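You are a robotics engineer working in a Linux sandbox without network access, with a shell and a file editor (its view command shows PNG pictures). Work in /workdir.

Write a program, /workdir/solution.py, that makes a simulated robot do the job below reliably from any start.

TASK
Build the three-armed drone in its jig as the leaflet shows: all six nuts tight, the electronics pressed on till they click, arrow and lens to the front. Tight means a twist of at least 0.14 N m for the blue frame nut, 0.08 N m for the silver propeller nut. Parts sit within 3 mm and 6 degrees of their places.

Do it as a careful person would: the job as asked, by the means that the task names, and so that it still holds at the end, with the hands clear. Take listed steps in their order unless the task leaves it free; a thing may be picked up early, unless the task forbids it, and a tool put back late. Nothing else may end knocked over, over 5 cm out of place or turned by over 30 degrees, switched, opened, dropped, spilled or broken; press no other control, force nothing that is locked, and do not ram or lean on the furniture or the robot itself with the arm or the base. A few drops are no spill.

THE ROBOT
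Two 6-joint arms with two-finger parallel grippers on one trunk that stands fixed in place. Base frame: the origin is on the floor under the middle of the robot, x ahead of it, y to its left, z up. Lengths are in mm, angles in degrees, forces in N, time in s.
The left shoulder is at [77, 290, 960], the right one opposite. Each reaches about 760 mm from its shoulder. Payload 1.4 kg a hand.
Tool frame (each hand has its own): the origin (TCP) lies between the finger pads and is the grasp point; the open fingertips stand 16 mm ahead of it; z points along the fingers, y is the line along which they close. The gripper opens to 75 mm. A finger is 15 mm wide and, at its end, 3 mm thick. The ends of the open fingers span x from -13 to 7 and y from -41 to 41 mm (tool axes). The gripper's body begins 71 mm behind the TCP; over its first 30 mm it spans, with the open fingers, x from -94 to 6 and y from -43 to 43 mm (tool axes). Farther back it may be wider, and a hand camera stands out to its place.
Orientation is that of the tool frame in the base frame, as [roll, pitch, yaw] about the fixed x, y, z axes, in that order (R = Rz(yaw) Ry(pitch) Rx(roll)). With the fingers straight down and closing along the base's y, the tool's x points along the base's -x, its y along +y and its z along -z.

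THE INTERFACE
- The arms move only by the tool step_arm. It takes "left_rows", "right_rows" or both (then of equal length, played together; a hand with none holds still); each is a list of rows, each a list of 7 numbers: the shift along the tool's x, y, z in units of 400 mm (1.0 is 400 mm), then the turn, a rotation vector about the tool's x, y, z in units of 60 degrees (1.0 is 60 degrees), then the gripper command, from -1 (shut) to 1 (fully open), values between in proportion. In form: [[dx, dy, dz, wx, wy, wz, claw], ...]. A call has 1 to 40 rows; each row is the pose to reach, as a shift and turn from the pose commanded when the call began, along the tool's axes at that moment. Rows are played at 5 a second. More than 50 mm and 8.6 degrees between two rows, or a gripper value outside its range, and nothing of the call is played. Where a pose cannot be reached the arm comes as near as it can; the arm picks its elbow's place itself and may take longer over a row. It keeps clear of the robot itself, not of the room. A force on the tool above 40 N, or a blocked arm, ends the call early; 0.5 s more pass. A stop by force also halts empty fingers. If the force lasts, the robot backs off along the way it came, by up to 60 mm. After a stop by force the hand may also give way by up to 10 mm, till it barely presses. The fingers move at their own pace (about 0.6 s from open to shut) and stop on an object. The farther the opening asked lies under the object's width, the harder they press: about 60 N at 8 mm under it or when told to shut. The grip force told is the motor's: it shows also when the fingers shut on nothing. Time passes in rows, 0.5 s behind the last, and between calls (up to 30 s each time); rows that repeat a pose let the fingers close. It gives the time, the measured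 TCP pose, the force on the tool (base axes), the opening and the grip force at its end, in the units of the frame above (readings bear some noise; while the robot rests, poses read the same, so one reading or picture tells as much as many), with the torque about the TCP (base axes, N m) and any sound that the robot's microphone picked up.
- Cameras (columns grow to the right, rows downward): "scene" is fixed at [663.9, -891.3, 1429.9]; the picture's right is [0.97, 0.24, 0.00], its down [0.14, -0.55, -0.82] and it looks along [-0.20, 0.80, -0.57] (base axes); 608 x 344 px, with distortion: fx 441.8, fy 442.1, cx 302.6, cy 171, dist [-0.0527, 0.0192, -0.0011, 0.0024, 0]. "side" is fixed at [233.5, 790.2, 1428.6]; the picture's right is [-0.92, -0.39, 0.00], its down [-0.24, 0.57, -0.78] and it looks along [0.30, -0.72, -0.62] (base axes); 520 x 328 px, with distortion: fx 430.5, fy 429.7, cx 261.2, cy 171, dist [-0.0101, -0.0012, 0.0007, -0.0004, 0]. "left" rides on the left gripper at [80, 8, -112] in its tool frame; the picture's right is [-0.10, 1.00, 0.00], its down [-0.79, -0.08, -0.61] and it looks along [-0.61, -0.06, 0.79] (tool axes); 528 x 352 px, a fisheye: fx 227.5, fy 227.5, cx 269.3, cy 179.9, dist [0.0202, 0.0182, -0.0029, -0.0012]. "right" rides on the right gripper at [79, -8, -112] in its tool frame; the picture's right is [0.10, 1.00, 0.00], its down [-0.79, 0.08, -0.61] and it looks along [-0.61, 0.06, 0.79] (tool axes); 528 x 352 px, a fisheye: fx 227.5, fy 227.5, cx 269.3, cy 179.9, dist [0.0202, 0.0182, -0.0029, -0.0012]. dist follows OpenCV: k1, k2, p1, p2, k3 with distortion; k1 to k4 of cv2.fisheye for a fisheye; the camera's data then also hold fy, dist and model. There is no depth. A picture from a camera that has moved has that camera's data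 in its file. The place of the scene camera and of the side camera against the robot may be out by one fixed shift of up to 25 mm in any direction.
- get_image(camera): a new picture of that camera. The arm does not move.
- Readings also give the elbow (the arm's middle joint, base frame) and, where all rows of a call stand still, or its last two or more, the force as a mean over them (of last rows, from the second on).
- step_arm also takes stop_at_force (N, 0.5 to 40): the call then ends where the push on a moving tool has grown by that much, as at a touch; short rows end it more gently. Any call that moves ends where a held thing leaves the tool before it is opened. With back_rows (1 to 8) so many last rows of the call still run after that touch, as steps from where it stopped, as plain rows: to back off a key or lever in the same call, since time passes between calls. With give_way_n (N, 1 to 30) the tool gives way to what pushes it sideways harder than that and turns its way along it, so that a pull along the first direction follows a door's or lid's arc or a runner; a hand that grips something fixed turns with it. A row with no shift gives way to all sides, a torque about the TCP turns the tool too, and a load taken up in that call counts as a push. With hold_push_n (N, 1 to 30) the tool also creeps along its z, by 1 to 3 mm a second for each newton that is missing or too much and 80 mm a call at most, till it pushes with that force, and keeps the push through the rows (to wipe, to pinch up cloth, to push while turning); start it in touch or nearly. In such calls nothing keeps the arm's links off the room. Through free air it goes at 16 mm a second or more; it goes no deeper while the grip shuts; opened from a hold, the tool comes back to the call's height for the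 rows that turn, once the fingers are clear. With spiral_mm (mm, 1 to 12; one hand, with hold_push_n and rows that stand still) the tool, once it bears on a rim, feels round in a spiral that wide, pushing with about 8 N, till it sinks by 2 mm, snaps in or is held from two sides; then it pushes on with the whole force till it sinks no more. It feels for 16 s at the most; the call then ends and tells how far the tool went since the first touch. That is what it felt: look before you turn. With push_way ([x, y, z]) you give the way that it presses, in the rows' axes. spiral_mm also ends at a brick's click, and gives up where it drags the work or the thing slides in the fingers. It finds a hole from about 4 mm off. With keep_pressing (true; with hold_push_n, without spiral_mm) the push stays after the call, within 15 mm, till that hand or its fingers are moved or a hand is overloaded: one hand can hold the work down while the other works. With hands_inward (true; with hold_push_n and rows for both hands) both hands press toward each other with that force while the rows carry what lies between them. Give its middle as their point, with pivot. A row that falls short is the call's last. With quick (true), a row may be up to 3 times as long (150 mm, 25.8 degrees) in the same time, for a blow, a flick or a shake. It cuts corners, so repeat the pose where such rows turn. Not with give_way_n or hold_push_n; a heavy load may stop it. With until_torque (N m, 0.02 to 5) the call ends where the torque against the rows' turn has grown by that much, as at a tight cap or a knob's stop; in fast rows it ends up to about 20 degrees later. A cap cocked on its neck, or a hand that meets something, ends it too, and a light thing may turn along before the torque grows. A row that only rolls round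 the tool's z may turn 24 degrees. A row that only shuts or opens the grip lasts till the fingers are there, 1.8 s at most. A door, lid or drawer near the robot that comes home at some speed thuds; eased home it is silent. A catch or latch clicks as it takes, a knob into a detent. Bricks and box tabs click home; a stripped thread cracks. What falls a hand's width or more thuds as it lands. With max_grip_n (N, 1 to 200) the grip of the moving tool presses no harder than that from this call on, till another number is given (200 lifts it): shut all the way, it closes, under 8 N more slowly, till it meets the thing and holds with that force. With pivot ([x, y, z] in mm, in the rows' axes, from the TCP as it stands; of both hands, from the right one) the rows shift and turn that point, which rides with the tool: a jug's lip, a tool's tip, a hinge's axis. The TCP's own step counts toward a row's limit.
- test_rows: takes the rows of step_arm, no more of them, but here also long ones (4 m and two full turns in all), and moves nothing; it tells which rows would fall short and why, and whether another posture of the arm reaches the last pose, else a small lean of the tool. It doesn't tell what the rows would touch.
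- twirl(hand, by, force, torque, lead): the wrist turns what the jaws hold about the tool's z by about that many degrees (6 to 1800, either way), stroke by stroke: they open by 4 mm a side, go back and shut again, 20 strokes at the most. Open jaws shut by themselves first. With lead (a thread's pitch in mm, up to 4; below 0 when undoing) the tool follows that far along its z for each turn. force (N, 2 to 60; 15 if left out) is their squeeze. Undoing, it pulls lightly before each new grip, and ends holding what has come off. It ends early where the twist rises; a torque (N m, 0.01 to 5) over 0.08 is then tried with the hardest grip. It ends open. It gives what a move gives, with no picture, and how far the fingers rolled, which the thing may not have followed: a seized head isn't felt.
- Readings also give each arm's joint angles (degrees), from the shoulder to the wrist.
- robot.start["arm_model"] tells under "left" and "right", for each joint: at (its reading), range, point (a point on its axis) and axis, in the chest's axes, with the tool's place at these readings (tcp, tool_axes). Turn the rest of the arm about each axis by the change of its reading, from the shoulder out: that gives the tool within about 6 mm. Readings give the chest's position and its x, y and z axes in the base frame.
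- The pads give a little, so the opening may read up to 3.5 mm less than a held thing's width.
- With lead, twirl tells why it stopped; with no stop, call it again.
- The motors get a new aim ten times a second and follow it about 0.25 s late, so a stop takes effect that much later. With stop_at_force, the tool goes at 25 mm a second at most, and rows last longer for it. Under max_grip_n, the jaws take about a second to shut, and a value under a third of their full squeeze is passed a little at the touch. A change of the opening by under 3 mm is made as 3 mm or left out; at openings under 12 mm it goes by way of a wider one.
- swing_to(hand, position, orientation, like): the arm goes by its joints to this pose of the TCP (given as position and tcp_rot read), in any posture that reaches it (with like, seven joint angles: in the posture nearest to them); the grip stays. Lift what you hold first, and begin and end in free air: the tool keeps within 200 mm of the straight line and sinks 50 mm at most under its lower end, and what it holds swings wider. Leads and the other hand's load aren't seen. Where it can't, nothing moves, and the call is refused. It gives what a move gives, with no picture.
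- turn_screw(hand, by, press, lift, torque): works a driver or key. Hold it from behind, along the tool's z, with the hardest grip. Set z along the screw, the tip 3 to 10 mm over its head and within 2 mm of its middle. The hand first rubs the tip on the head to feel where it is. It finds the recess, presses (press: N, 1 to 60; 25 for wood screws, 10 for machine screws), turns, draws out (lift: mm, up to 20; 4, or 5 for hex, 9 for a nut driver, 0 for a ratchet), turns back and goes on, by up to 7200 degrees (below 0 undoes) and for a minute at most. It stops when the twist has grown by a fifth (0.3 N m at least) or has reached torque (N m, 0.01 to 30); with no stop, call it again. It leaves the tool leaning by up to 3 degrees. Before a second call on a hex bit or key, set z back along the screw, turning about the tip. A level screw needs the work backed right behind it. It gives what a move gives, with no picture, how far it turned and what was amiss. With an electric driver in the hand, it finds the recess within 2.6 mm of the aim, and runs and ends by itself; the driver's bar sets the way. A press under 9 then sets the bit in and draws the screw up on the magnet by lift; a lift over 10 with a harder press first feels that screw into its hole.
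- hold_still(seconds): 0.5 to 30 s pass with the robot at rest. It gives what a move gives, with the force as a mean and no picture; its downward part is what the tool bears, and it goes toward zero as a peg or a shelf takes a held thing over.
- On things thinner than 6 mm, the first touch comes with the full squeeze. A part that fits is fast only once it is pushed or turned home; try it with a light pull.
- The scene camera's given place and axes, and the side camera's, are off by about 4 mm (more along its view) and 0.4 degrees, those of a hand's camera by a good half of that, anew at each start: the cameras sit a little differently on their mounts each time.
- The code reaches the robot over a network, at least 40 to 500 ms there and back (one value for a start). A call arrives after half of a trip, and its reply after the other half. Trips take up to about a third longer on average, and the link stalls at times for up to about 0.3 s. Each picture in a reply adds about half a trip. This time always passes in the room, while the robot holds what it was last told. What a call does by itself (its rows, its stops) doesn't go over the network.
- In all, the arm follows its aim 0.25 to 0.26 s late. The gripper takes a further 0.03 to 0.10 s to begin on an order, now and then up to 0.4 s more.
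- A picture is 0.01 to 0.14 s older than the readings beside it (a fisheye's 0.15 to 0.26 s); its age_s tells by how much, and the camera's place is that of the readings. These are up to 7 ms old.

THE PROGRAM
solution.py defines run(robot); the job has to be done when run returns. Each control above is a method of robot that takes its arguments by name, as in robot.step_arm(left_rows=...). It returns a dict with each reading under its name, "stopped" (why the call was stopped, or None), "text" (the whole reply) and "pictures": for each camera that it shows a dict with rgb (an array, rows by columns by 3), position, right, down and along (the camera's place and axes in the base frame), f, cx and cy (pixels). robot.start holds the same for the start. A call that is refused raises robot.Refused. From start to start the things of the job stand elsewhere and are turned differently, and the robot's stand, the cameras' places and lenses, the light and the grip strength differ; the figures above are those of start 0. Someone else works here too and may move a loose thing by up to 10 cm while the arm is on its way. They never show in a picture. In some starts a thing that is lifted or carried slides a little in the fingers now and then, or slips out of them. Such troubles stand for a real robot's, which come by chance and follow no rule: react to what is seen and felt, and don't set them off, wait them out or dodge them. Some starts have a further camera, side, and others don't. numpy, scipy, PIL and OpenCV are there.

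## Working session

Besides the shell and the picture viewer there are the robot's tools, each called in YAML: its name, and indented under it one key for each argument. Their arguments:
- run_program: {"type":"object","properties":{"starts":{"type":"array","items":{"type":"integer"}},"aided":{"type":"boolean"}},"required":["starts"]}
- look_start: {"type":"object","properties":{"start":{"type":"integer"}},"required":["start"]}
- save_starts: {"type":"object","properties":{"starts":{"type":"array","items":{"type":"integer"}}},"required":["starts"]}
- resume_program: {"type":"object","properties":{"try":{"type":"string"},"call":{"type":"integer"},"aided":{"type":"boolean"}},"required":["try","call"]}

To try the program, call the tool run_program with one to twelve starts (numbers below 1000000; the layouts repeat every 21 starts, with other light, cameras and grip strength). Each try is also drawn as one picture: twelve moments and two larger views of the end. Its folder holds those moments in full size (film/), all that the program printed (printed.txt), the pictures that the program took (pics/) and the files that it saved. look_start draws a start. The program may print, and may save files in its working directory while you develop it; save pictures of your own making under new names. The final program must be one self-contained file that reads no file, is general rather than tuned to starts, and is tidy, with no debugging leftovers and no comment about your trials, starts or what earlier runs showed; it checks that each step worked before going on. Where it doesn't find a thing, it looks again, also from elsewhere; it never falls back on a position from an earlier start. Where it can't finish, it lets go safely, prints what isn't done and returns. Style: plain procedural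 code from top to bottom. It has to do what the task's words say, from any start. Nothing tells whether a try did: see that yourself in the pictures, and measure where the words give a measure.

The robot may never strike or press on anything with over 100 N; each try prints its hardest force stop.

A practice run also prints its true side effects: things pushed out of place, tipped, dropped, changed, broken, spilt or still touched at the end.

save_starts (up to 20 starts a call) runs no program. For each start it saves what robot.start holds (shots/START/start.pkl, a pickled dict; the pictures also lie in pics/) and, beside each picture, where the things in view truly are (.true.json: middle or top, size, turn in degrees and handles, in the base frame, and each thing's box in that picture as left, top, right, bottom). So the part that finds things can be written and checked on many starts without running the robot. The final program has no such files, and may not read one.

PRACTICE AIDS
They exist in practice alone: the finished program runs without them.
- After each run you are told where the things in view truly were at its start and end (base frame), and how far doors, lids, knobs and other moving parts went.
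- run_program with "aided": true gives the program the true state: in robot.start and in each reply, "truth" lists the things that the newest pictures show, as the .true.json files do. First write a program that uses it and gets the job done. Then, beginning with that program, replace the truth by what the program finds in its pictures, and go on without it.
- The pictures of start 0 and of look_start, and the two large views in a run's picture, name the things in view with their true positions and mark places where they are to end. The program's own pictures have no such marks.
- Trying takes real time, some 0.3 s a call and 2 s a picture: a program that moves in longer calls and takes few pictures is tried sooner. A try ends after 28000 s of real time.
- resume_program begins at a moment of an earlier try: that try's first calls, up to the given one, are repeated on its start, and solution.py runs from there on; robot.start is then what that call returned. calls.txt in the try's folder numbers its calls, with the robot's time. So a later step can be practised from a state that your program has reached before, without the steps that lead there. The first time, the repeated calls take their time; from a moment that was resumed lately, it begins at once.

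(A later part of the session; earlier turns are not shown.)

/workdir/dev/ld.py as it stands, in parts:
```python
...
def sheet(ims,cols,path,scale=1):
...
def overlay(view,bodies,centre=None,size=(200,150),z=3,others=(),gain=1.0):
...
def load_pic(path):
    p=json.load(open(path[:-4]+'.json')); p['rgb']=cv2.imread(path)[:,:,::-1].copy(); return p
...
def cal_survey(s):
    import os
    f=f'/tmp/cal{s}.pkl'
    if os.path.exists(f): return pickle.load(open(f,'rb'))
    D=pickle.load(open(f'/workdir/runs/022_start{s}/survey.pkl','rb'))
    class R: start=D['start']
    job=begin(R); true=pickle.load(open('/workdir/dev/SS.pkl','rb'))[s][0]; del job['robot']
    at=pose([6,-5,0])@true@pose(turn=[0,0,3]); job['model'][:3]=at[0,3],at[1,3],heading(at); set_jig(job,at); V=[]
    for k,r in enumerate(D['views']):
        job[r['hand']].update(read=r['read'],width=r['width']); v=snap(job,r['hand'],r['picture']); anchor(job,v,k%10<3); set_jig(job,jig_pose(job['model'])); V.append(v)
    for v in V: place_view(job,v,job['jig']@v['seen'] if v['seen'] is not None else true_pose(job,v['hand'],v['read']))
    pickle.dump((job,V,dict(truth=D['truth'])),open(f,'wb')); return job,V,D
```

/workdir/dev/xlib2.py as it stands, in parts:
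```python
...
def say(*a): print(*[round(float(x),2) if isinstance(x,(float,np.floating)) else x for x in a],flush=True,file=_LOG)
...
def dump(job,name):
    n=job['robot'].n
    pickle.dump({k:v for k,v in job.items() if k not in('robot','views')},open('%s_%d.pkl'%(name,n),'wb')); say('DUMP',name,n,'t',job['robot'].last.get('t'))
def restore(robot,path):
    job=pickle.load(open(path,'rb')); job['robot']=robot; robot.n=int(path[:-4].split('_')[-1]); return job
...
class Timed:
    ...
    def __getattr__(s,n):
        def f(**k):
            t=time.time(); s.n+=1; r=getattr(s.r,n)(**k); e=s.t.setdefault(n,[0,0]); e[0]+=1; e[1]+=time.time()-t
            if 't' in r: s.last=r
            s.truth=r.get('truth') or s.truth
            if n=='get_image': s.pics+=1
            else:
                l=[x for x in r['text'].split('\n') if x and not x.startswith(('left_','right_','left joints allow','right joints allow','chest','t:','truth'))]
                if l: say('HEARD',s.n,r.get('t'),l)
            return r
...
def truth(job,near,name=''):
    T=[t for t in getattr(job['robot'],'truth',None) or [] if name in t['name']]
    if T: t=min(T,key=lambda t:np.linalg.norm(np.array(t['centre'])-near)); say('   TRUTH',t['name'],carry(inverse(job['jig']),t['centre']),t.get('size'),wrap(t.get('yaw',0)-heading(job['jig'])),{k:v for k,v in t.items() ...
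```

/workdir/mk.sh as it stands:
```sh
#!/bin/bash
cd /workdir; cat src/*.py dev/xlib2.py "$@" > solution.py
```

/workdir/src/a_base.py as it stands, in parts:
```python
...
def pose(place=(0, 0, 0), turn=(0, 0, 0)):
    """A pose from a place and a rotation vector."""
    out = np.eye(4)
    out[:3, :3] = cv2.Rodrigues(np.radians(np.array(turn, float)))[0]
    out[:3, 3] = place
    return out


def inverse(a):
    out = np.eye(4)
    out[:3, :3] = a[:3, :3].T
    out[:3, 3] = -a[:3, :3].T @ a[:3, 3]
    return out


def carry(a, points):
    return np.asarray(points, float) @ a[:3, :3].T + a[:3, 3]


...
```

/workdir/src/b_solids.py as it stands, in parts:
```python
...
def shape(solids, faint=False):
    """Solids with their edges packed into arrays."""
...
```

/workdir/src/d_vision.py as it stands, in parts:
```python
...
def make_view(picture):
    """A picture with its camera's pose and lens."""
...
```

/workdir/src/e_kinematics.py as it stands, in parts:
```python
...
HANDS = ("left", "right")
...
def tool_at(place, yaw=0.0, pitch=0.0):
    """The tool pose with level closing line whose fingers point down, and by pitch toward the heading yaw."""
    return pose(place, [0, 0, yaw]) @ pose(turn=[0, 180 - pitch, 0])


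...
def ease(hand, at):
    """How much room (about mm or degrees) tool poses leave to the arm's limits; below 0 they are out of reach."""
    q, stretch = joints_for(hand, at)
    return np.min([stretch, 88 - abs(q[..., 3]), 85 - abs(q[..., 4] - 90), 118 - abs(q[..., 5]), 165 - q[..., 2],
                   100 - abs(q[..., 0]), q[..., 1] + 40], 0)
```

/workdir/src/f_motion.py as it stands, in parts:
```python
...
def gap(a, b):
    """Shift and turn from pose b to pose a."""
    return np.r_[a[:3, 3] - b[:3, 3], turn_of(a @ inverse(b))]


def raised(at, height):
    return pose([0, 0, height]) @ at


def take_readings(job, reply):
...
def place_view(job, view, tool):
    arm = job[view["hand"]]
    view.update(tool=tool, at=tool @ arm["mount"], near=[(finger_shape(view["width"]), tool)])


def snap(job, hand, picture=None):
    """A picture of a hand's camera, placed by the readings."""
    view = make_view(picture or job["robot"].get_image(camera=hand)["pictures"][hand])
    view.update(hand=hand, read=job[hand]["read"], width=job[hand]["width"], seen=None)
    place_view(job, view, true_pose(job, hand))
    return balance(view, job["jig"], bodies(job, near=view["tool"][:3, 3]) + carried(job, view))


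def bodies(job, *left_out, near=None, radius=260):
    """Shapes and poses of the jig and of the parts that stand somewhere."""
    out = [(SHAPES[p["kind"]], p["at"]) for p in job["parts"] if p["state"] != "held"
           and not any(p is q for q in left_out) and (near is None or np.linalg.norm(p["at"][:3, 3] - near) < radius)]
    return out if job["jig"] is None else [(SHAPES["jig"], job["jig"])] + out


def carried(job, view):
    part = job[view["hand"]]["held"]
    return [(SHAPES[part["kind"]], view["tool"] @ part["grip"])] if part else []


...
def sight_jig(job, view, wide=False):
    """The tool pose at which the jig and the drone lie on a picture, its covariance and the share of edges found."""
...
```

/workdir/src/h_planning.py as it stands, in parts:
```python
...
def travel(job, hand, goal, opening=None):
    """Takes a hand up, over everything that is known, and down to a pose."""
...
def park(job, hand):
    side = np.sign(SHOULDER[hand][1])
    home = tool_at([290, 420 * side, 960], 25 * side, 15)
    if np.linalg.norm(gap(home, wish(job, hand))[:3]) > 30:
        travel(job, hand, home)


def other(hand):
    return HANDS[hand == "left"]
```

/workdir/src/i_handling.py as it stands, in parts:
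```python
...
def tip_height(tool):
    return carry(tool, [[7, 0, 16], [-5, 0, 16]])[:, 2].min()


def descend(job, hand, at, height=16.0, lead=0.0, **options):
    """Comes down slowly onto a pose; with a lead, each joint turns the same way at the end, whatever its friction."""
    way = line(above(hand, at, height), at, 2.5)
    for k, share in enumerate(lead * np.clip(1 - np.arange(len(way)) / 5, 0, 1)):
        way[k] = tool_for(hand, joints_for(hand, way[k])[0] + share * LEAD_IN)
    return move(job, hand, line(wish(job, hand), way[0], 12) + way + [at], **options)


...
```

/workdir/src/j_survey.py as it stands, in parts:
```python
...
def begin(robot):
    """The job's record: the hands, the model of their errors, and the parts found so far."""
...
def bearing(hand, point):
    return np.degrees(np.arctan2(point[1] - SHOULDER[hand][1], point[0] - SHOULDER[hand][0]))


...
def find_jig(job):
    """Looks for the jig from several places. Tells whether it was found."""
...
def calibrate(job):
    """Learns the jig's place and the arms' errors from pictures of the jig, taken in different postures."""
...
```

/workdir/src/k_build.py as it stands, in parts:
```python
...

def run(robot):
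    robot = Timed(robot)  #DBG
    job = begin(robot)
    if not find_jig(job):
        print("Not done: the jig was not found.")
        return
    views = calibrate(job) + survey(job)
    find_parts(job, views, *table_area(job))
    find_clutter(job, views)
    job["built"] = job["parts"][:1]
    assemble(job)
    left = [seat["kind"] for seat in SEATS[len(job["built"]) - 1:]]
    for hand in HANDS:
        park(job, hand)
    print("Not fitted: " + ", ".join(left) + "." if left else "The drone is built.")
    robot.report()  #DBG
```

```bash
cd /workdir; awk '/DUMP seat0/{f=1} f' runs/024_start9/log.txt | grep -v "     no " | cut -c1-190 | head -70
```

```text
DUMP seat0 46 t 94.4
PLAN arm right 1.88 True (1, 0, 31, 7.5)
take arm right (1, 0, 31, 7.5) 0.78 [-0.74 -2.42  0.31  0.2   0.18 -0.04] [ 467.98 -245.44  741.38]
   TRUTH motor arm [  -1.02 -249.45   21.  ] [128.0, 27.0, 44.0] -76.19 {'tilt': 0, 'foot_top_z': [742.0, 786.0]}
  miss [-0.71 -1.05 -0.43] 0.76 None -0.34
  miss [-1.51 -1.02 -0.42] 0.72 -0.12 -0.36
  width 12.8 [-0.32 -1.72  0.65  0.03 -0.29  0.37]
    held [-0.4   0.79  0.5  -0.95 -0.11  0.99] 0.79
DUMP held0 55 t 115.4
    drone 0.79 [-0.01 -0.04  0.01] True
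    base 0.79 [-0.01 -0.04 -0.    0.    0.    0.02]
    held [-0.46  0.66  0.61 -1.01 -0.3   0.72] 0.71
  misfit [  1.5    0.34 -27.52   0.17  -0.17  -0.25] F [-0.3  0.1 -0.4]
    drone 0.77 [-0.04 -0.01 -0.01] True
    base 0.77 [-0.04 -0.   -0.    0.    0.   -0.01]
    held [-0.47  0.59  0.63 -0.88 -0.27  0.85] 0.72
  misfit [  0.64  -0.02 -26.13   0.33  -0.02   0.01] F [-0.1 -0.4  0. ]
    drone 0.77 [-0.05 -0.02  0.01] True
    base 0.77 [-0.05 -0.02 -0.    0.    0.    0.01]
    held [-0.46  0.6   0.68 -0.93 -0.24  0.83] 0.72
  misfit [ -0.96  -1.17 -31.03  -0.09   0.08   0.12] F [ 0.8  0.1 -0.4]
    drone 0.76 [-0.07 -0.07 -0.08] True
    base 0.76 [-0.06 -0.07 -0.    0.    0.   -0.08]
    held [-0.83  0.57  0.73 -0.75 -0.13  0.7 ] 0.69
  misfit [ -0.19  -0.96 -18.93  -0.23   0.58   0.16] F [2.1 1.2 0.2]
  down 2.51
  circled 2 0.66
  circled 3 0.56
    drone 0.77 [-0.05  0.13 -0.25] True
    base 0.77 [-0.06  0.15 -0.    0.   -0.   -0.27]
    held [-0.25  0.02 -0.86 -0.4   0.42  0.5 ] 0.7
  misfit [-0.74 -0.74 -2.98 -0.06  0.77  0.12] F [-0.2 -0.2  2.4]
    drone 0.47 [ 0.32 -0.03  0.3 ] True
    base 0.48 [ 0.36 -0.06 -0.    0.   -0.    0.34]
    held [-0.93  0.61  0.91 -0.98 -0.13  0.87] 0.75
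  misfit [ -1.05  -2.37 -21.56  -0.98   0.53  -0.37] F [0.  1.  1.6]
  circled 2.5 0.22
  circled 4 0.57
    drone 0.5 [ 0.5  -0.08  0.51] True
    base 0.5 [ 0.51 -0.08 -0.    0.   -0.    0.52]
    held [-0.85  0.62  0.82 -1.05 -0.    0.85] 0.71
  misfit [ -1.17   0.96 -21.51  -0.77   0.78   0.03] F [-0.2  0.8  0.4]
  circled 2.5 0.27
  circled 4 1.02
    drone 0.49 [0.44 0.05 0.47] True
    base 0.49 [ 0.44  0.04 -0.    0.   -0.    0.46]
    held [-0.6   0.55  0.55 -0.91 -0.17  0.77] 0.73
  misfit [ -0.84   0.05 -21.53  -0.73   0.9    0.23] F [-0.8  0.8  0.5]
  circled 2.5 1.19
  circled 4 0.63
    drone 0.52 [0.5  0.04 0.48] True
    base 0.51 [ 0.5   0.03 -0.    0.    0.    0.5 ]
    held [-0.57  0.57  0.6  -0.76 -0.33  0.74] 0.74
  misfit [ -0.64  -0.65 -20.71  -1.22   1.33   0.34] F [1.6 0.9 2.4]
  circled 2.5 0.19
  circled 4 0.28
SETBACK the arm does not go onto its seat 84
  put down [0.54 2.12 0.39 0.21 0.18 0.01] [-0.4  0.5  3.2]
HEARD 91 206.2 ['right hand out of reach, approached as far as the arm can: row 16 (row 16: joint 4 at its end (1 is at the shoulder); short by 4.0 mm and 3.0 degrees)']
  found arm 0.57 0.71 [ 446.87 -244.56  740.98] -75.29 0.4
  found propeller nut 0.93 0.79 [ 558.13 -180.58  742.07] -0.57 0.08
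PLAN arm right -0.12 True (1, 0, 31, 5.5)
take arm right (1, 0, 31, 5.5) 0.11 [0. 0. 0. 0. 0. 0.] [ 446.87 -244.56  740.98]
   TRUTH motor arm [  -0.   -245.46   21.  ] [128.0, 27.0, 44.0] -76.19 {'tilt': 0, 'foot_top_z': [742.0, 786.0]}
SETBACK the arm is not where it was 94
  found arm 0.61 0.91 [ 469.26 -239.29  742.23] -76.13 1.04
PLAN arm right -0.12 True (1, 0, 31, 5.5)
take arm right (1, 0, 31, 5.5) 0.8 [-0.83 -0.92 -0.55 -0.32  0.28  0.46] [ 468.43 -240.21  741.68]
   TRUTH motor arm [  -0.   -245.46   21.  ] [128.0, 27.0, 44.0] -76.19 {'tilt': 0, 'foot_top_z': [742.0, 786.0]}
  miss [-1.07  0.12 -1.  ] 0.75 None 1.17
```

```bash
cd /workdir; ls runs/024_start1/pics | head -5; sed -n 170,180p runs/024_start1/calls.txt | cut -c1-200; cat > dev/pv.py <<'E'
# usage: pv.py run firstcall lastcall [crop]  -> /tmp/pv.png : the program's pictures between two calls
import sys,glob,re,cv2,numpy as np
run='/workdir/runs/'+sys.argv[1]; a,b=int(sys.argv[2]),int(sys.argv[3]); crop=len(sys.argv)>4
calls=[int(re.match(r'\s*(\d+)',l).group(1)) for l in open(run+'/calls.txt') if 'get_image' in l]
pics=sorted(glob.glob(run+'/pics/*.png'),key=lambda p:int(re.match(r'\d+',p.split('/')[-1]).group()))
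pics=pics[len(pics)-len(calls):] if len(pics)>=len(calls) else pics; calls=calls[len(calls)-len(pics):]
ims=[]
for c,p in zip(calls,pics):
    if a<=c<=b:
        im=cv2.imread(p)
        if crop: im=cv2.resize(im[100:270,170:370],None,fx=2,fy=2,interpolation=cv2.INTER_CUBIC)
        cv2.putText(im,str(c),(3,16),0,0.6,(0,255,255),2); ims.append(im)
if len(ims)>12: ims=[ims[int(i)] for i in np.linspace(0,len(ims)-1,12)]
cols=4 if crop else 3; H=max(i.shape[0] for i in ims);W=max(i.shape[1] for i in ims); cols=min(cols,len(ims))
out=np.zeros(((len(ims)+cols-1)//cols*H,cols*W,3),np.uint8)
for k,i in enumerate(ims): out[k//cols*H:k//cols*H+i.shape[0],k%cols*W:k%cols*W+i.shape[1]]=i
cv2.imwrite('/tmp/pv.png',out); print(len(ims))
E
python3 dev/pv.py 024_start1 160 177 c
```

```text
000_left.json
000_left.png
000_right.json
000_right.png
000_scene.json
170 343.9 s get_image
171 345.6 s step_arm
172 348.5 s step_arm
173 351.4 s step_arm
174 351.5 s get_image
175 353.1 s step_arm
176 355.4 s step_arm
177 355.6 s get_image
178 356.9 s step_arm
179 358.9 s step_arm
180 363.6 s step_arm
7
```

View /tmp/pv.png

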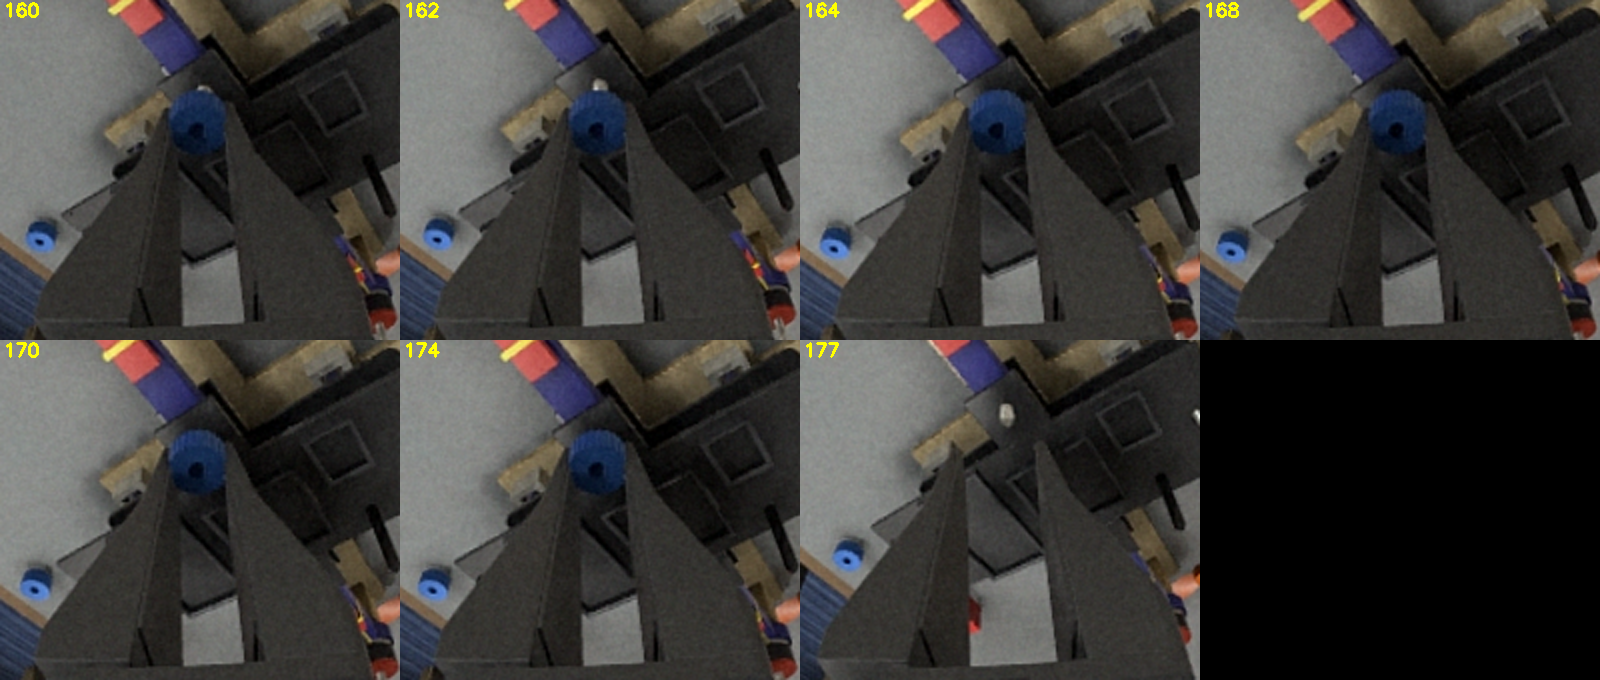

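```bash
cd /workdir; cat >> dev/xlib2.py <<'E'
def resume(robot,path,n):
    """job from a dump, brought to the state after call n"""
    robot=Timed(robot); job=restore(robot,path); robot.n=n; take_readings(job,robot.start); return robot,job
def tr(job,near,name=''):
    job['robot'].get_image(camera='left' if near[1]>0 else 'right'); truth(job,near,name)
E
sed -i 's/^def run(robot):/def run(robot):/' src/k_build.py; cat > dev/x16.py <<'E'
def run(robot):
    robot,job=resume(robot,'/workdir/runs/024_start1/held4_155.pkl',174); h='left'; g=np.array([475,69,795.])
    r=robot.step_arm(left_rows=[[0,0,0,0,0,0,-1]]); take_readings(job,r); say(r['text']); tr(job,g,'blue')
    for w in (12,16,19,22,25):
        r=robot.step_arm(left_rows=[[0,0,0,0,0,0,w/37.5-1]]*3); take_readings(job,r); say(w,job[h]['read'][:3,3],job[h]['width'],job[h]['force']); tr(job,g,'blue')
E
./mk.sh dev/x16.py
```

```text
(no output)
```

resume_program:
  try: "024_start1"
  call: 174
  aided: true

```text
start 1: the program ran to its end; ended at 361 s after 12 calls; force stops 0; side effects: none; picture: runs/025_start1/film.png
truly, at the start (base frame, mm): motor arm middle [329.0, -199.0, 764.0], turned -82.0 degrees; orange propeller middle [506.0, -125.0, 746.0], turned -166.0 degrees; motor arm middle [395.0, -236.0, 764.0], turned -101.0 degrees; orange propeller middle [575.0, -191.0, 746.0], turned -20.0 degrees; motor arm middle [479.0, -223.0, 764.0], turned -83.0 degrees; orange propeller middle [513.0, -356.0, 745.0], turned 150.0 degrees; upper frame plate middle [428.0, 351.0, 764.0], turned 23.0 degrees; blue frame nut middle [327.0, 198.0, 748.0], turned -113.0 degrees; blue frame nut middle [329.0, 30.0, 748.0], turned -68.0 degrees; blue frame nut middle [388.0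, 122.0, 748.0], turned -108.0 degrees; silver propeller nut middle [580.0, -58.0, 751.0], turned -80.0 degrees; silver propeller nut middle [608.0, -101.0, 751.0], turned -21.0 degrees; silver propeller nut middle [668.0, 4.0, 751.0], turned -54.0 degrees; flight controller middle [554.0, 268.0, 749.0], turned -74.0 degrees; flight battery middle [572.0, 165.0, 751.0], turned -56.0 degrees; nose camera middle [355.0, -49.0, 752.0], turned 174.0 degrees
truly, at the end (base frame, mm): motor arm middle [571.0, 24.0, 795.0], turned 0.0 degrees; orange propeller middle [506.0, -125.0, 746.0], turned -166.0 degrees; motor arm middle [475.0, -52.0, 795.0], turned -90.0 degrees; orange propeller middle [575.0, -191.0, 746.0], turned -20.0 degrees; motor arm middle [476.0, 101.0, 795.0], turned 90.0 degrees; orange propeller middle [513.0, -356.0, 745.0], turned 150.0 degrees; upper frame plate middle [467.0, 24.0, 801.0], turned -90.0 degrees; blue frame nut middle [327.0, 198.0, 748.0], turned -113.0 degrees; blue frame nut middle [329.0, 30.0, 748.0], turned -68.0 degrees; blue frame nut middle [549.0, 87.0, 748.0], turned 41.0 degrees; silver propeller nut middle [580.0, -58.0, 751.0], turned -80.0 degrees; silver propeller nut middle [608.0, -101.0, 751.0], turned -21.0 degrees; silver propeller nut middle [668.0, 4.0, 751.0], turned -54.0 degrees; flight controller middle [554.0, 268.0, 749.0], turned -74.0 degrees; flight battery middle [572.0, 165.0, 751.0], turned -56.0 degrees; nose camera middle [355.0, -49.0, 752.0], turned 174.0 degrees
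```

```bash
cd /workdir; cat runs/025_start1/log.txt | cut -c1-220; ls runs/025_start1/pics; python3 - <<'E'
import glob,cv2,numpy as np
P=sorted(glob.glob('/workdir/runs/025_start1/pics/*left.png'))[-6:]
ims=[cv2.resize(cv2.imread(p)[110:200,220:320],None,fx=3,fy=3,interpolation=cv2.INTER_CUBIC) for p in P]
cv2.imwrite('/tmp/pv.png',np.clip(np.hstack(ims)*1.6,0,255))
E
```

```text
t: 352.5
left_position: [474.2, 59.1, 814.0]
left_tcp_rot: [177.5, -0.1, 57.9]
left_ft_force: [0.5, -0.3, 3.1]
left_mean force: [0.55, -0.43, 4.0]
left_wrist_torque: [0.01, 0.04, 0.02]
left_gripper_width: 15.5
left_grasp_force: 54.1
left_joint angles: [35.6, 51.5, 0.0, 68.5, 57.5, 90.3, -86.6]
left_elbow: [244.0, 168.1, 1123.9]
right_position: [291.7, -413.4, 957.0]
right_tcp_rot: [179.3, 12.2, 155.4]
right_ft_force: [-0.1, 0.9, -0.3]
right_mean force: [0.46, -0.09, 0.09]
right_wrist_torque: [-0.01, -0.02, 0.0]
right_gripper_width: 20.7
right_grasp_force: 0.1
right_joint angles: [-26.5, -4.5, 0.0, 113.3, 59.1, 88.9, -1.8]
right_elbow: [59.0, -300.1, 1223.0]
left joints allow a turn about the tool's z of: [30.0, -210.0]
chest position: [-0.0, -0.1, 959.9]
chest axes: [[1.0, 0.0, 0.0001], [0.0, 1.0, 0.0], [-0.0001, 0.0, 1.0]]
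   TRUTH blue frame nut [ 0.08 46.84 60.  ] [18.0, 18.0, 12.0] -100.02 {'tilt': 1, 'foot_top_z': [797.0, 809.0]}
12 [474.2  59.1 814. ] 15.9 [ 0.9 -0.2  3.8]
   TRUTH blue frame nut [ 0.08 46.84 60.  ] [18.0, 18.0, 12.0] -100.02 {'tilt': 1, 'foot_top_z': [797.0, 809.0]}
16 [472.6  59.5 808.3] 15.9 [-0.2  0.4  0.2]
   TRUTH blue frame nut [73.09 62.82  5.  ] [18.0, 18.0, 12.0] 40.98 {'tilt': 0, 'foot_top_z': [742.0, 754.0]}
19 [472.2  59.7 807. ] 18.9 [ 0.1  0.  -0.5]
   TRUTH blue frame nut [73.09 62.82  5.  ] [18.0, 18.0, 12.0] 40.98 {'tilt': 0, 'foot_top_z': [742.0, 754.0]}
22 [472.   59.2 807. ] 21.8 [-0.3  0.4  0.7]
   TRUTH blue frame nut [73.09 62.82  5.  ] [18.0, 18.0, 12.0] 40.98 {'tilt': 0, 'foot_top_z': [742.0, 754.0]}
25 [472.3  59.  806.8] 24.8 [-0.3 -0.4  0.8]
   TRUTH blue frame nut [73.09 62.82  5.  ] [18.0, 18.0, 12.0] 40.98 {'tilt': 0, 'foot_top_z': [742.0, 754.0]}
208_left.json
208_left.png
210_left.json
210_left.png
212_left.json
212_left.png
215_left.json
215_left.png
217_left.json
217_left.png
219_left.json
219_left.png
221_left.json
221_left.png[ WARN:0@0.079] global loadsave.cpp:1063 imwrite_ Unsupported depth image for selected encoder is fallbacked to CV_8U.
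```

View /tmp/pv.png

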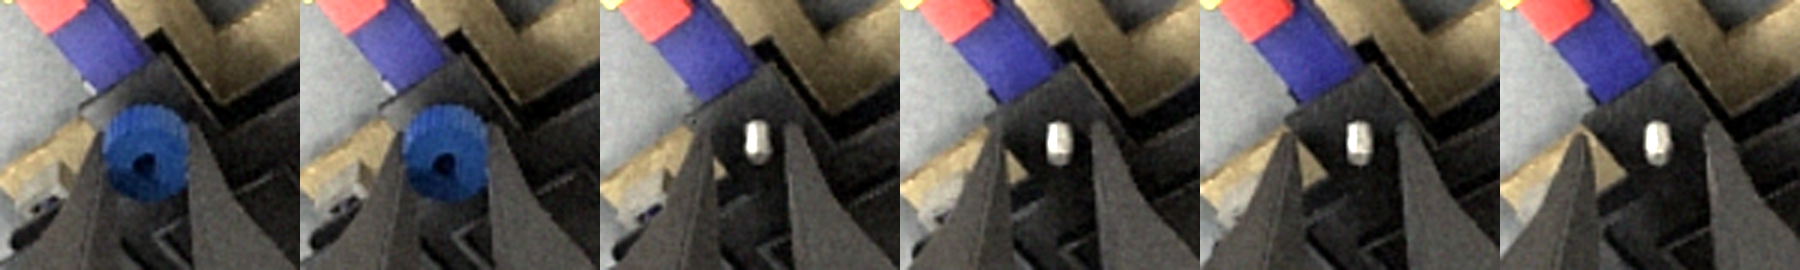

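```bash
cd /workdir; awk '/DUMP seat4/{f=1} f' runs/024_start1/log.txt | head -42 | cut -c1-150 | grep "held\|drone\|misfit"; cat >> dev/ld.py <<'E'
def truth(*a): pass
def pic_at(run,call):
    import re
    run='/workdir/runs/'+run
    calls=[int(re.match(r'\s*(\d+)',l).group(1)) for l in open(run+'/calls.txt') if 'get_image' in l]
    pics=sorted(glob.glob(run+'/pics/*.png'),key=lambda p:int(re.match(r'\d+',p.split('/')[-1]).group()))
    return pics[len(pics)-len(calls)+calls.index(call)]
def view_at(job,run,call,width):
    path=pic_at(run,call); h='left' if 'left' in path else 'right'; run='/workdir/runs/'+run
    p0=load_pic(f'{run}/pics/000_{h}.png'); S=json.load(open(run+'/start.json')) if False else None
    p=load_pic(path); job[h].update(read=make_view(p)['at']@inverse(NOMINAL[h]),width=width)
    return snap(job,h,p)
def _nom():
    st=pickle.load(open('/workdir/shots/0/start.pkl','rb')); j={k:{} for k in HANDS}; take_readings(j,st)
    return {h:inverse(j[h]['read'])@make_view(st['pictures'][h])['at'] for h in HANDS}
NOMINAL=_nom()
E
cat > /tmp/a.py <<'E'
exec(open('/workdir/dev/ld.py').read())
for s in (0,1,4):
    st=pickle.load(open(f'/workdir/shots/{s}/start.pkl','rb')); j={k:{} for k in HANDS}; take_readings(j,st)
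    print(gap(inverse(j['left']['read'])@make_view(st['pictures']['left'])['at'],NOMINAL['left']))
job=pickle.load(open('/workdir/runs/024_start1/held4_155.pkl','rb')); h='left'; part=job[h]['held']
v=view_at(job,'024_start1',174,15.5); print('read',job[h]['read'][:3,3],'kin',v['tool'][:3,3]); print('mount',gap(job[h]['mount'],NOMINAL[h]))
tool,cov,share=sight_jig(job,v); print('seen',tool[:3,3],share,np.sqrt(np.diag(cov)),gap(tool,v['tool']))
print('nut kin',(v['tool']@part['grip'])[:3,3],'nut seen',(tool@part['grip'])[:3,3],part['grip'][:3,3])
place_view(job,v,tool)
B=bodies(job,near=tool[:3,3])+carried(job,v)+v['near']
sheet([overlay(v,B,None,(420,300),3.5,gain=1.5)],1,'/tmp/a.png')
E
python3 /tmp/a.py
```

```text
    held [ 0.09 -0.26  0.14 -0.05 -0.13 -0.01] 0.61
DUMP held4 155 t 314.4
    drone 0.72 [-0.81 -1.7   0.11] True
    held [ 0.09  0.12  0.13  0.03 -0.12  0.03] 0.58
  misfit [ -1.33   1.16 -12.45  -0.97  -0.21   0.  ] F [-0.4  0.2 -0.3]
    drone 0.73 [-0.67 -1.49  0.22] True
    held [ 0.22 -0.25  0.1  -0.03 -0.02 -0.01] 0.6
  misfit [  0.49  -1.75 -10.18  -0.13  -0.11   0.  ] F [-0.1 -0.5 -0.1]
    drone 0.76 [-0.64 -1.4   0.2 ] True
    held [ 0.32  0.02  0.26 -0.03 -0.1  -0.  ] 0.59
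  misfit [  0.43   0.59 -10.85  -0.04   0.47  -0.  ] F [ 0.5 -0.6  0.5]
    drone 0.71 [-0.5  -1.28  0.11] True
    held [ 0.38 -0.01  0.2  -0.03 -0.01  0.  ] 0.53
  misfit [ 0.34 -0.75 -2.84 -0.32  0.12  0.  ] F [-0.1  0.6  1.2]
    drone 0.72 [-0.49 -1.24  0.01] True
    held [ 0.46 -0.08  0.15 -0.07  0.1   0.  ] 0.56
  misfit [-0.66  0.27 -2.82 -0.42  0.91  0.  ] F [-0.1 -0.3  3.3]
    drone 0.68 [-0.35 -0.99 -0.04] True
    held [ 0.4  -0.11  0.18 -0.03 -0.13 -0.01] 0.59
  misfit [ 0.33 -0.85 -2.37 -0.05  0.42 -0.  ] F [-0.6  0.2  3.2]
    drone 0.65 [-0.53 -1.01  0.11] True
[0. 0. 0. 0. 0. 0.]
[-0.33 -1.08 -0.14 -0.01 -0.02  0.02]
[ 1.26 -0.96 -0.04  0.07 -0.01  0.06]
read [474.11  59.54 814.  ] kin [474.63  65.8  809.38]
mount [ 0.52 -0.89  2.39 -0.11 -0.16  0.04]
seen [474.04  64.97 810.32] 0.6388361130636052 [0.31 0.31 0.54 0.52 0.32 0.15] [-0.59 -0.83  0.94  0.85  0.19  0.11]
nut kin [475.68  67.67 793.21] nut seen [475.03  67.08 794.18] [ 2.27 -0.26 16.14]
```

View /tmp/a.png

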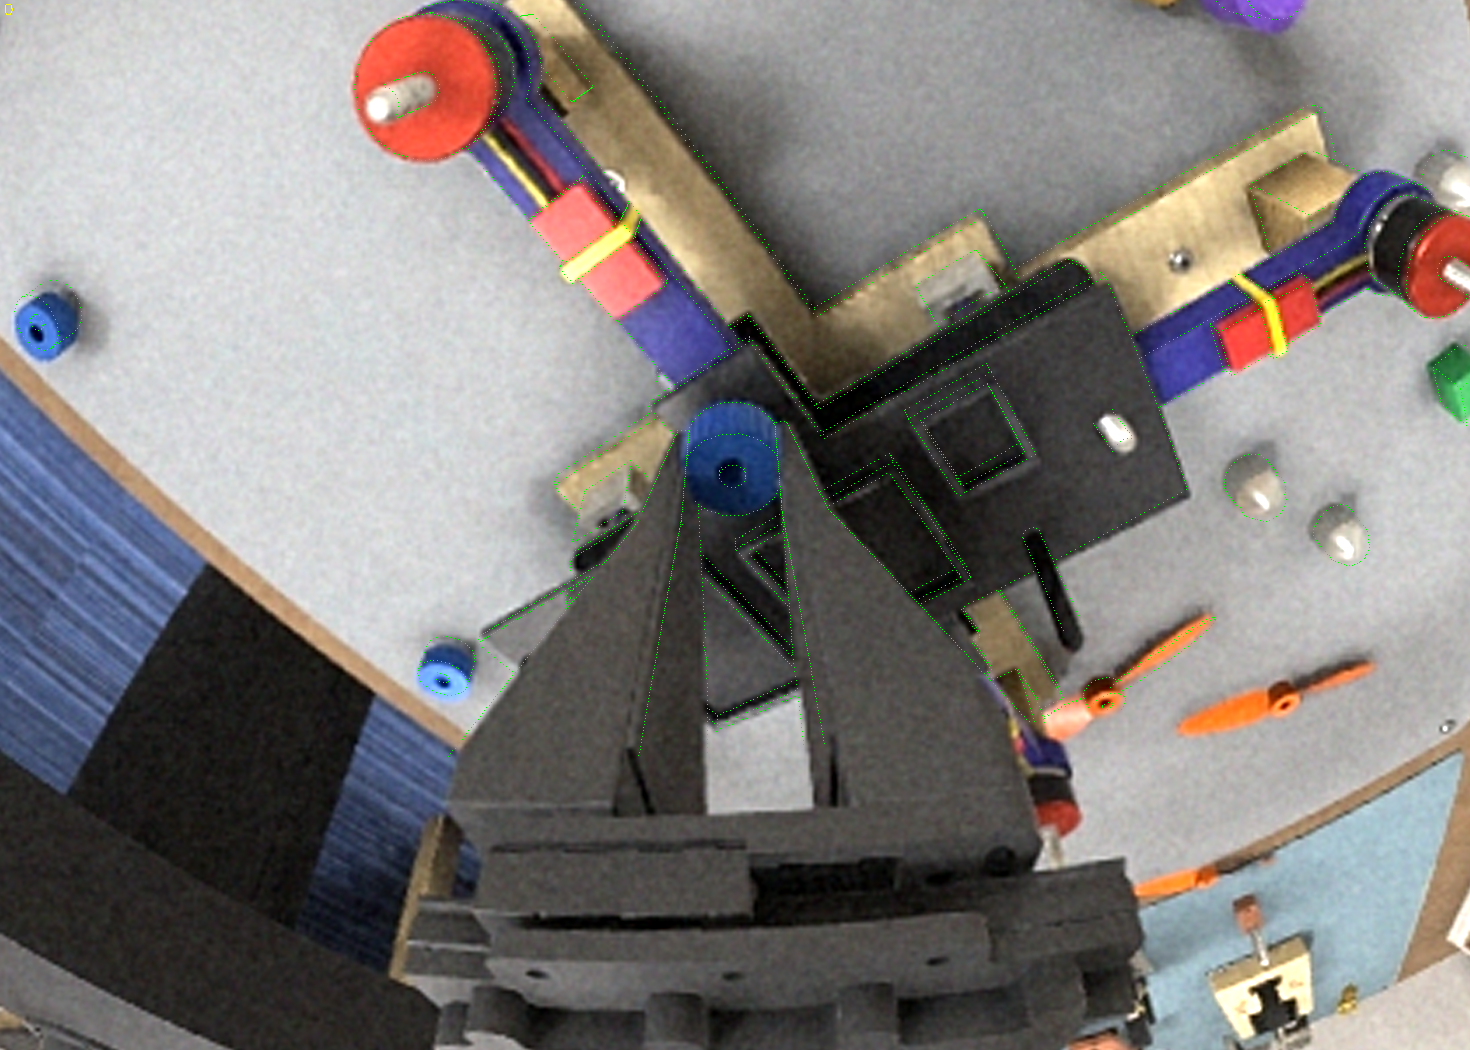

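```bash
cd /workdir; for s in 0 1 4 9; do echo == $s; python3 - <<E
import re
L=open('runs/024_start$s/log.txt').read().split('\n'); last='';plan='';n=0
for l in L:
    if l.startswith('PLAN'): plan=l; n=0
    if 'misfit' in l: last=l; n+=1
    if l.startswith('CHECK') or 'onto its seat' in l: print(plan[5:45].ljust(40),n,last[9:52],l[:70])
E
done; cat > /tmp/a.py <<'E'
exec(open('/workdir/dev/ld.py').read())
for s in (0,1,4,9):
    job=pickle.load(open(glob.glob(f'/workdir/runs/024_start{s}/seat0*')[0],'rb'))
    st=pickle.load(open(f'/workdir/shots/{s}/start.pkl','rb')); j={k:{} for k in HANDS}; take_readings(j,st)
    for h in HANDS:
        N=inverse(j[h]['read'])@make_view(st['pictures'][h])['at']; g=gap(job[h]['mount'],N); print(s,h,g[:3]@N[:3,:3],g[3:],job['jig'][:2,3])
E
python3 /tmp/a.py
```

```text
== 0
arm left 3.82 True (1, 180, 0, 7.5)      5 [-0.18  0.07 -1.2  -0.64  0.19  0.44] F [-0 CHECK arm 0.85 [-0.03  0.51 -1.11 -0.06 -0.62  0.26]
arm right 2.46 True (1, 180, 0, 7.5)     4 [-0.41 -0.28 -0.5  -0.13  0.89 -0.48] F [0. CHECK arm 0.83 [-0.24 -0.59 -0.39 -0.47 -1.17  0.17]
arm left -0.28 True (1, 0, 49, 7.5)      5 [-1.4   2.31  0.52  0.19  0.39  0.65] F [ 0 CHECK arm 0.7 [ 0.82  0.74 -0.01  0.88 -0.47  0.8 ]
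plate left 0.72 True (0, 0, 49, 7.5)     6 [ 1.42  0.36  0.09  0.25  0.36 -0.19] F [-0 CHECK plate 0.3 [-0.46  0.21 -0.34 -0.62  0.05  0.43]
== 1
arm right -4.53 True (1, 0, 40, 5.5)     7 [-0.56 -0.4  -2.41 -0.43  0.56 -0.35] F [-0 CHECK arm 0.58 [ 0.01 -0.29 -1.05 -0.34  0.8   0.71]
arm right 2.51 True (1, 180, 0, 7.5)     5 [-0.6  -0.09 -1.26 -0.5   0.49  0.27] F [-1 CHECK arm 0.77 [-1.16 -0.66 -0.52 -0.74 -0.58  0.81]
arm left 0.44 True (1, 0, 43, 7.5)       4 [-3.27  0.81 -1.   -0.61  0.61 -0.08] F [-1 CHECK arm 0.78 [-0.25  0.43 -1.08  0.03 -0.53  0.31]
plate left 2.3 True (1, 0, 10, 7.5)      4 [-1.01 -0.03  0.3   0.11  0.65  0.22] F [-0 CHECK plate 0.78 [-0.38  0.39  0.47 -0.52  1.2  -0.1 ]
frame nut left 4.08 True (0, 0, 0, 7.5)  7 [-0.05 -0.35 -1.75  0.04  0.9  -0.  ] F [ 0 CHECK frame nut 0.14 [0. 0. 0. 0. 0. 0.]
frame nut left 4.08 True (0, 0, 0, 7.5)  3 [-0.99 -0.06 -2.38  0.26  1.32 -0.  ] F [ 0 CHECK frame nut 0.11 [0. 0. 0. 0. 0. 0.]
frame nut left 4.07 True (0, 0, 0, 7.5)  3 [ 0.14  1.44 -1.83  0.21  0.33 -0.  ] F [-0 CHECK frame nut 0.82 [-0.44  0.36  0.09  0.64 -0.33  0.  ]
frame nut left -0.79 True (0, 0, 31, 5.5 7 [ 0.13  0.85 -7.93  0.37  0.27  0.  ] F [ 0 SETBACK the frame nut does not go onto its seat 301
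frame nut left -0.95 True (0, 0, 31, 5.5 6 [-0.41  0.21 -7.83  0.01  0.53  0.  ] F [-0 SETBACK the frame nut does not go onto its seat 345
== 4
arm right 1.2 True (1, 0, 20, 5.5)       5 [-0.59 -1.09 -2.48 -0.09  0.39 -0.58] F [-0 CHECK arm 0.8 [-0.53 -1.01 -0.58 -1.02  0.04  0.07]
arm right 4.4 True (1, 180, 0, 7.5)      4 [ 0.18 -0.11 -0.08  0.45  0.32 -0.24] F [0. CHECK arm 0.85 [ 0.11 -0.54 -0.82 -0.09 -0.35  0.33]
arm right -0.01 True (1, 0, 28, 5.5)     4 [-1.13  0.13 -0.71 -0.08 -0.31  0.04] F [-1 CHECK arm 0.79 [-0.81  0.11 -0.79 -0.7   0.31  0.04]
plate left 3.8 True (0, 0, 20, 7.5)      4 [-1.26 -0.48  0.43  0.23  0.44  0.34] F [ 0 CHECK plate 0.76 [-1.07 -0.36  0.5  -0.16  2.81  0.13]
frame nut right 3.62 True (0, 0, 0, 7.5) 5 [ 0.19 -0.84  2.64  0.32  0.33 -0.  ] F [0. CHECK frame nut 0.8 [-0.6  -0.44  1.62 -1.13 -0.26  0.  ]
frame nut right 2.85 True (0, 0, 10, 5.5 7 [ 0.4   0.11 -8.73 -1.15  1.12  0.  ] F [-1 SETBACK the frame nut does not go onto its seat 222
frame nut right 3.32 True (0, 0, 0, 7.5) 8 [ 0.06 -0.43 -9.14  4.67  1.83 -0.  ] F [-0 SETBACK the frame nut does not go onto its seat 272
frame nut right 2.82 True (0, 0, 10, 5.5 7 [ 0.96  1.51 -8.86 -0.62  0.03  0.  ] F [0. SETBACK the frame nut does not go onto its seat 320
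frame nut right 3.0 True (0, 0, 0, 7.5)  8 [ 0.69 -0.55 -9.1  -0.32  0.69  0.  ] F [-0 SETBACK the frame nut does not go onto its seat 370
== 9
arm right 1.88 True (1, 0, 31, 7.5)      9 [ -0.64  -0.65 -20.71  -1.22   1.33   0.34] SETBACK the arm does not go onto its seat 84
arm right -0.12 True (1, 0, 31, 5.5)     9 [ -0.25  -0.16 -21.76  -1.13   0.79   0.23] SETBACK the arm does not go onto its seat 137
arm right -0.12 True (1, 0, 31, 5.5)     9 [ -0.66   0.11 -22.25  -1.03   0.5    0.06] SETBACK the arm does not go onto its seat 190
0 left [ 0.91 -0.39  1.86] [-0.04 -0.15 -0.02] [476.09  24.75]
0 right [-1.38  2.57 -5.43] [-0.13 -0.2   0.22] [476.09  24.75]
1 left [ 0.11 -2.23  1.47] [-0.1  -0.14  0.02] [475.93  24.16]
1 right [ 0.7  -1.41  1.04] [ 0.05 -0.12 -0.02] [475.93  24.16]
4 left [-0.32  3.09  0.97] [-0.03 -0.28  0.03] [474.47 -75.79]
4 right [ 0.37  0.78 -2.31] [ 0.2  -0.04  0.07] [474.47 -75.79]
9 left [ 0.03 -0.63  0.2 ] [-0.34 -0.09  0.13] [475.2  -24.54]
9 right [ 0.37 -1.08 -4.76] [0.23 0.04 0.1 ] [475.2  -24.54]
```

```bash
cd /workdir; cat > dev/x17.py <<'E'
def run(robot):
    robot=Timed(robot); job=begin(robot); find_jig(job); calibrate(job); D=[]
    for h in HANDS:
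        park(job,other(h))
        for x,tw,pitch,w in ((-32,0,0,0),(-32,60,10,0),(-32,-60,10,30),(-32,0,35,0),(-32,0,10,30)):
            c=carry(job['jig'],[x,0,30]); T=tool_at(c,bearing(h,c)+tw,pitch)@pose([-7,0,-16])
            if ease(h,T)<5: continue
            travel(job,h,raised(T,30),w); descend(job,h,raised(T,-10),26); p=robot.get_image(camera=h)['pictures'][h]; v=snap(job,h,p)
            tool,cov,share=sight_jig(job,v); D.append((h,p,job[h]['read'],job[h]['width']))
            say(h,tw,pitch,w,'kin',tip_height(v['tool'])-773,'seen',tip_height(tool)-773,share,'F',job[h]['force'][2])
    del job['robot']; pickle.dump((job,D,robot.start),open('touch.pkl','wb'))
E
./mk.sh dev/x17.py
```

```text
(no output)
```

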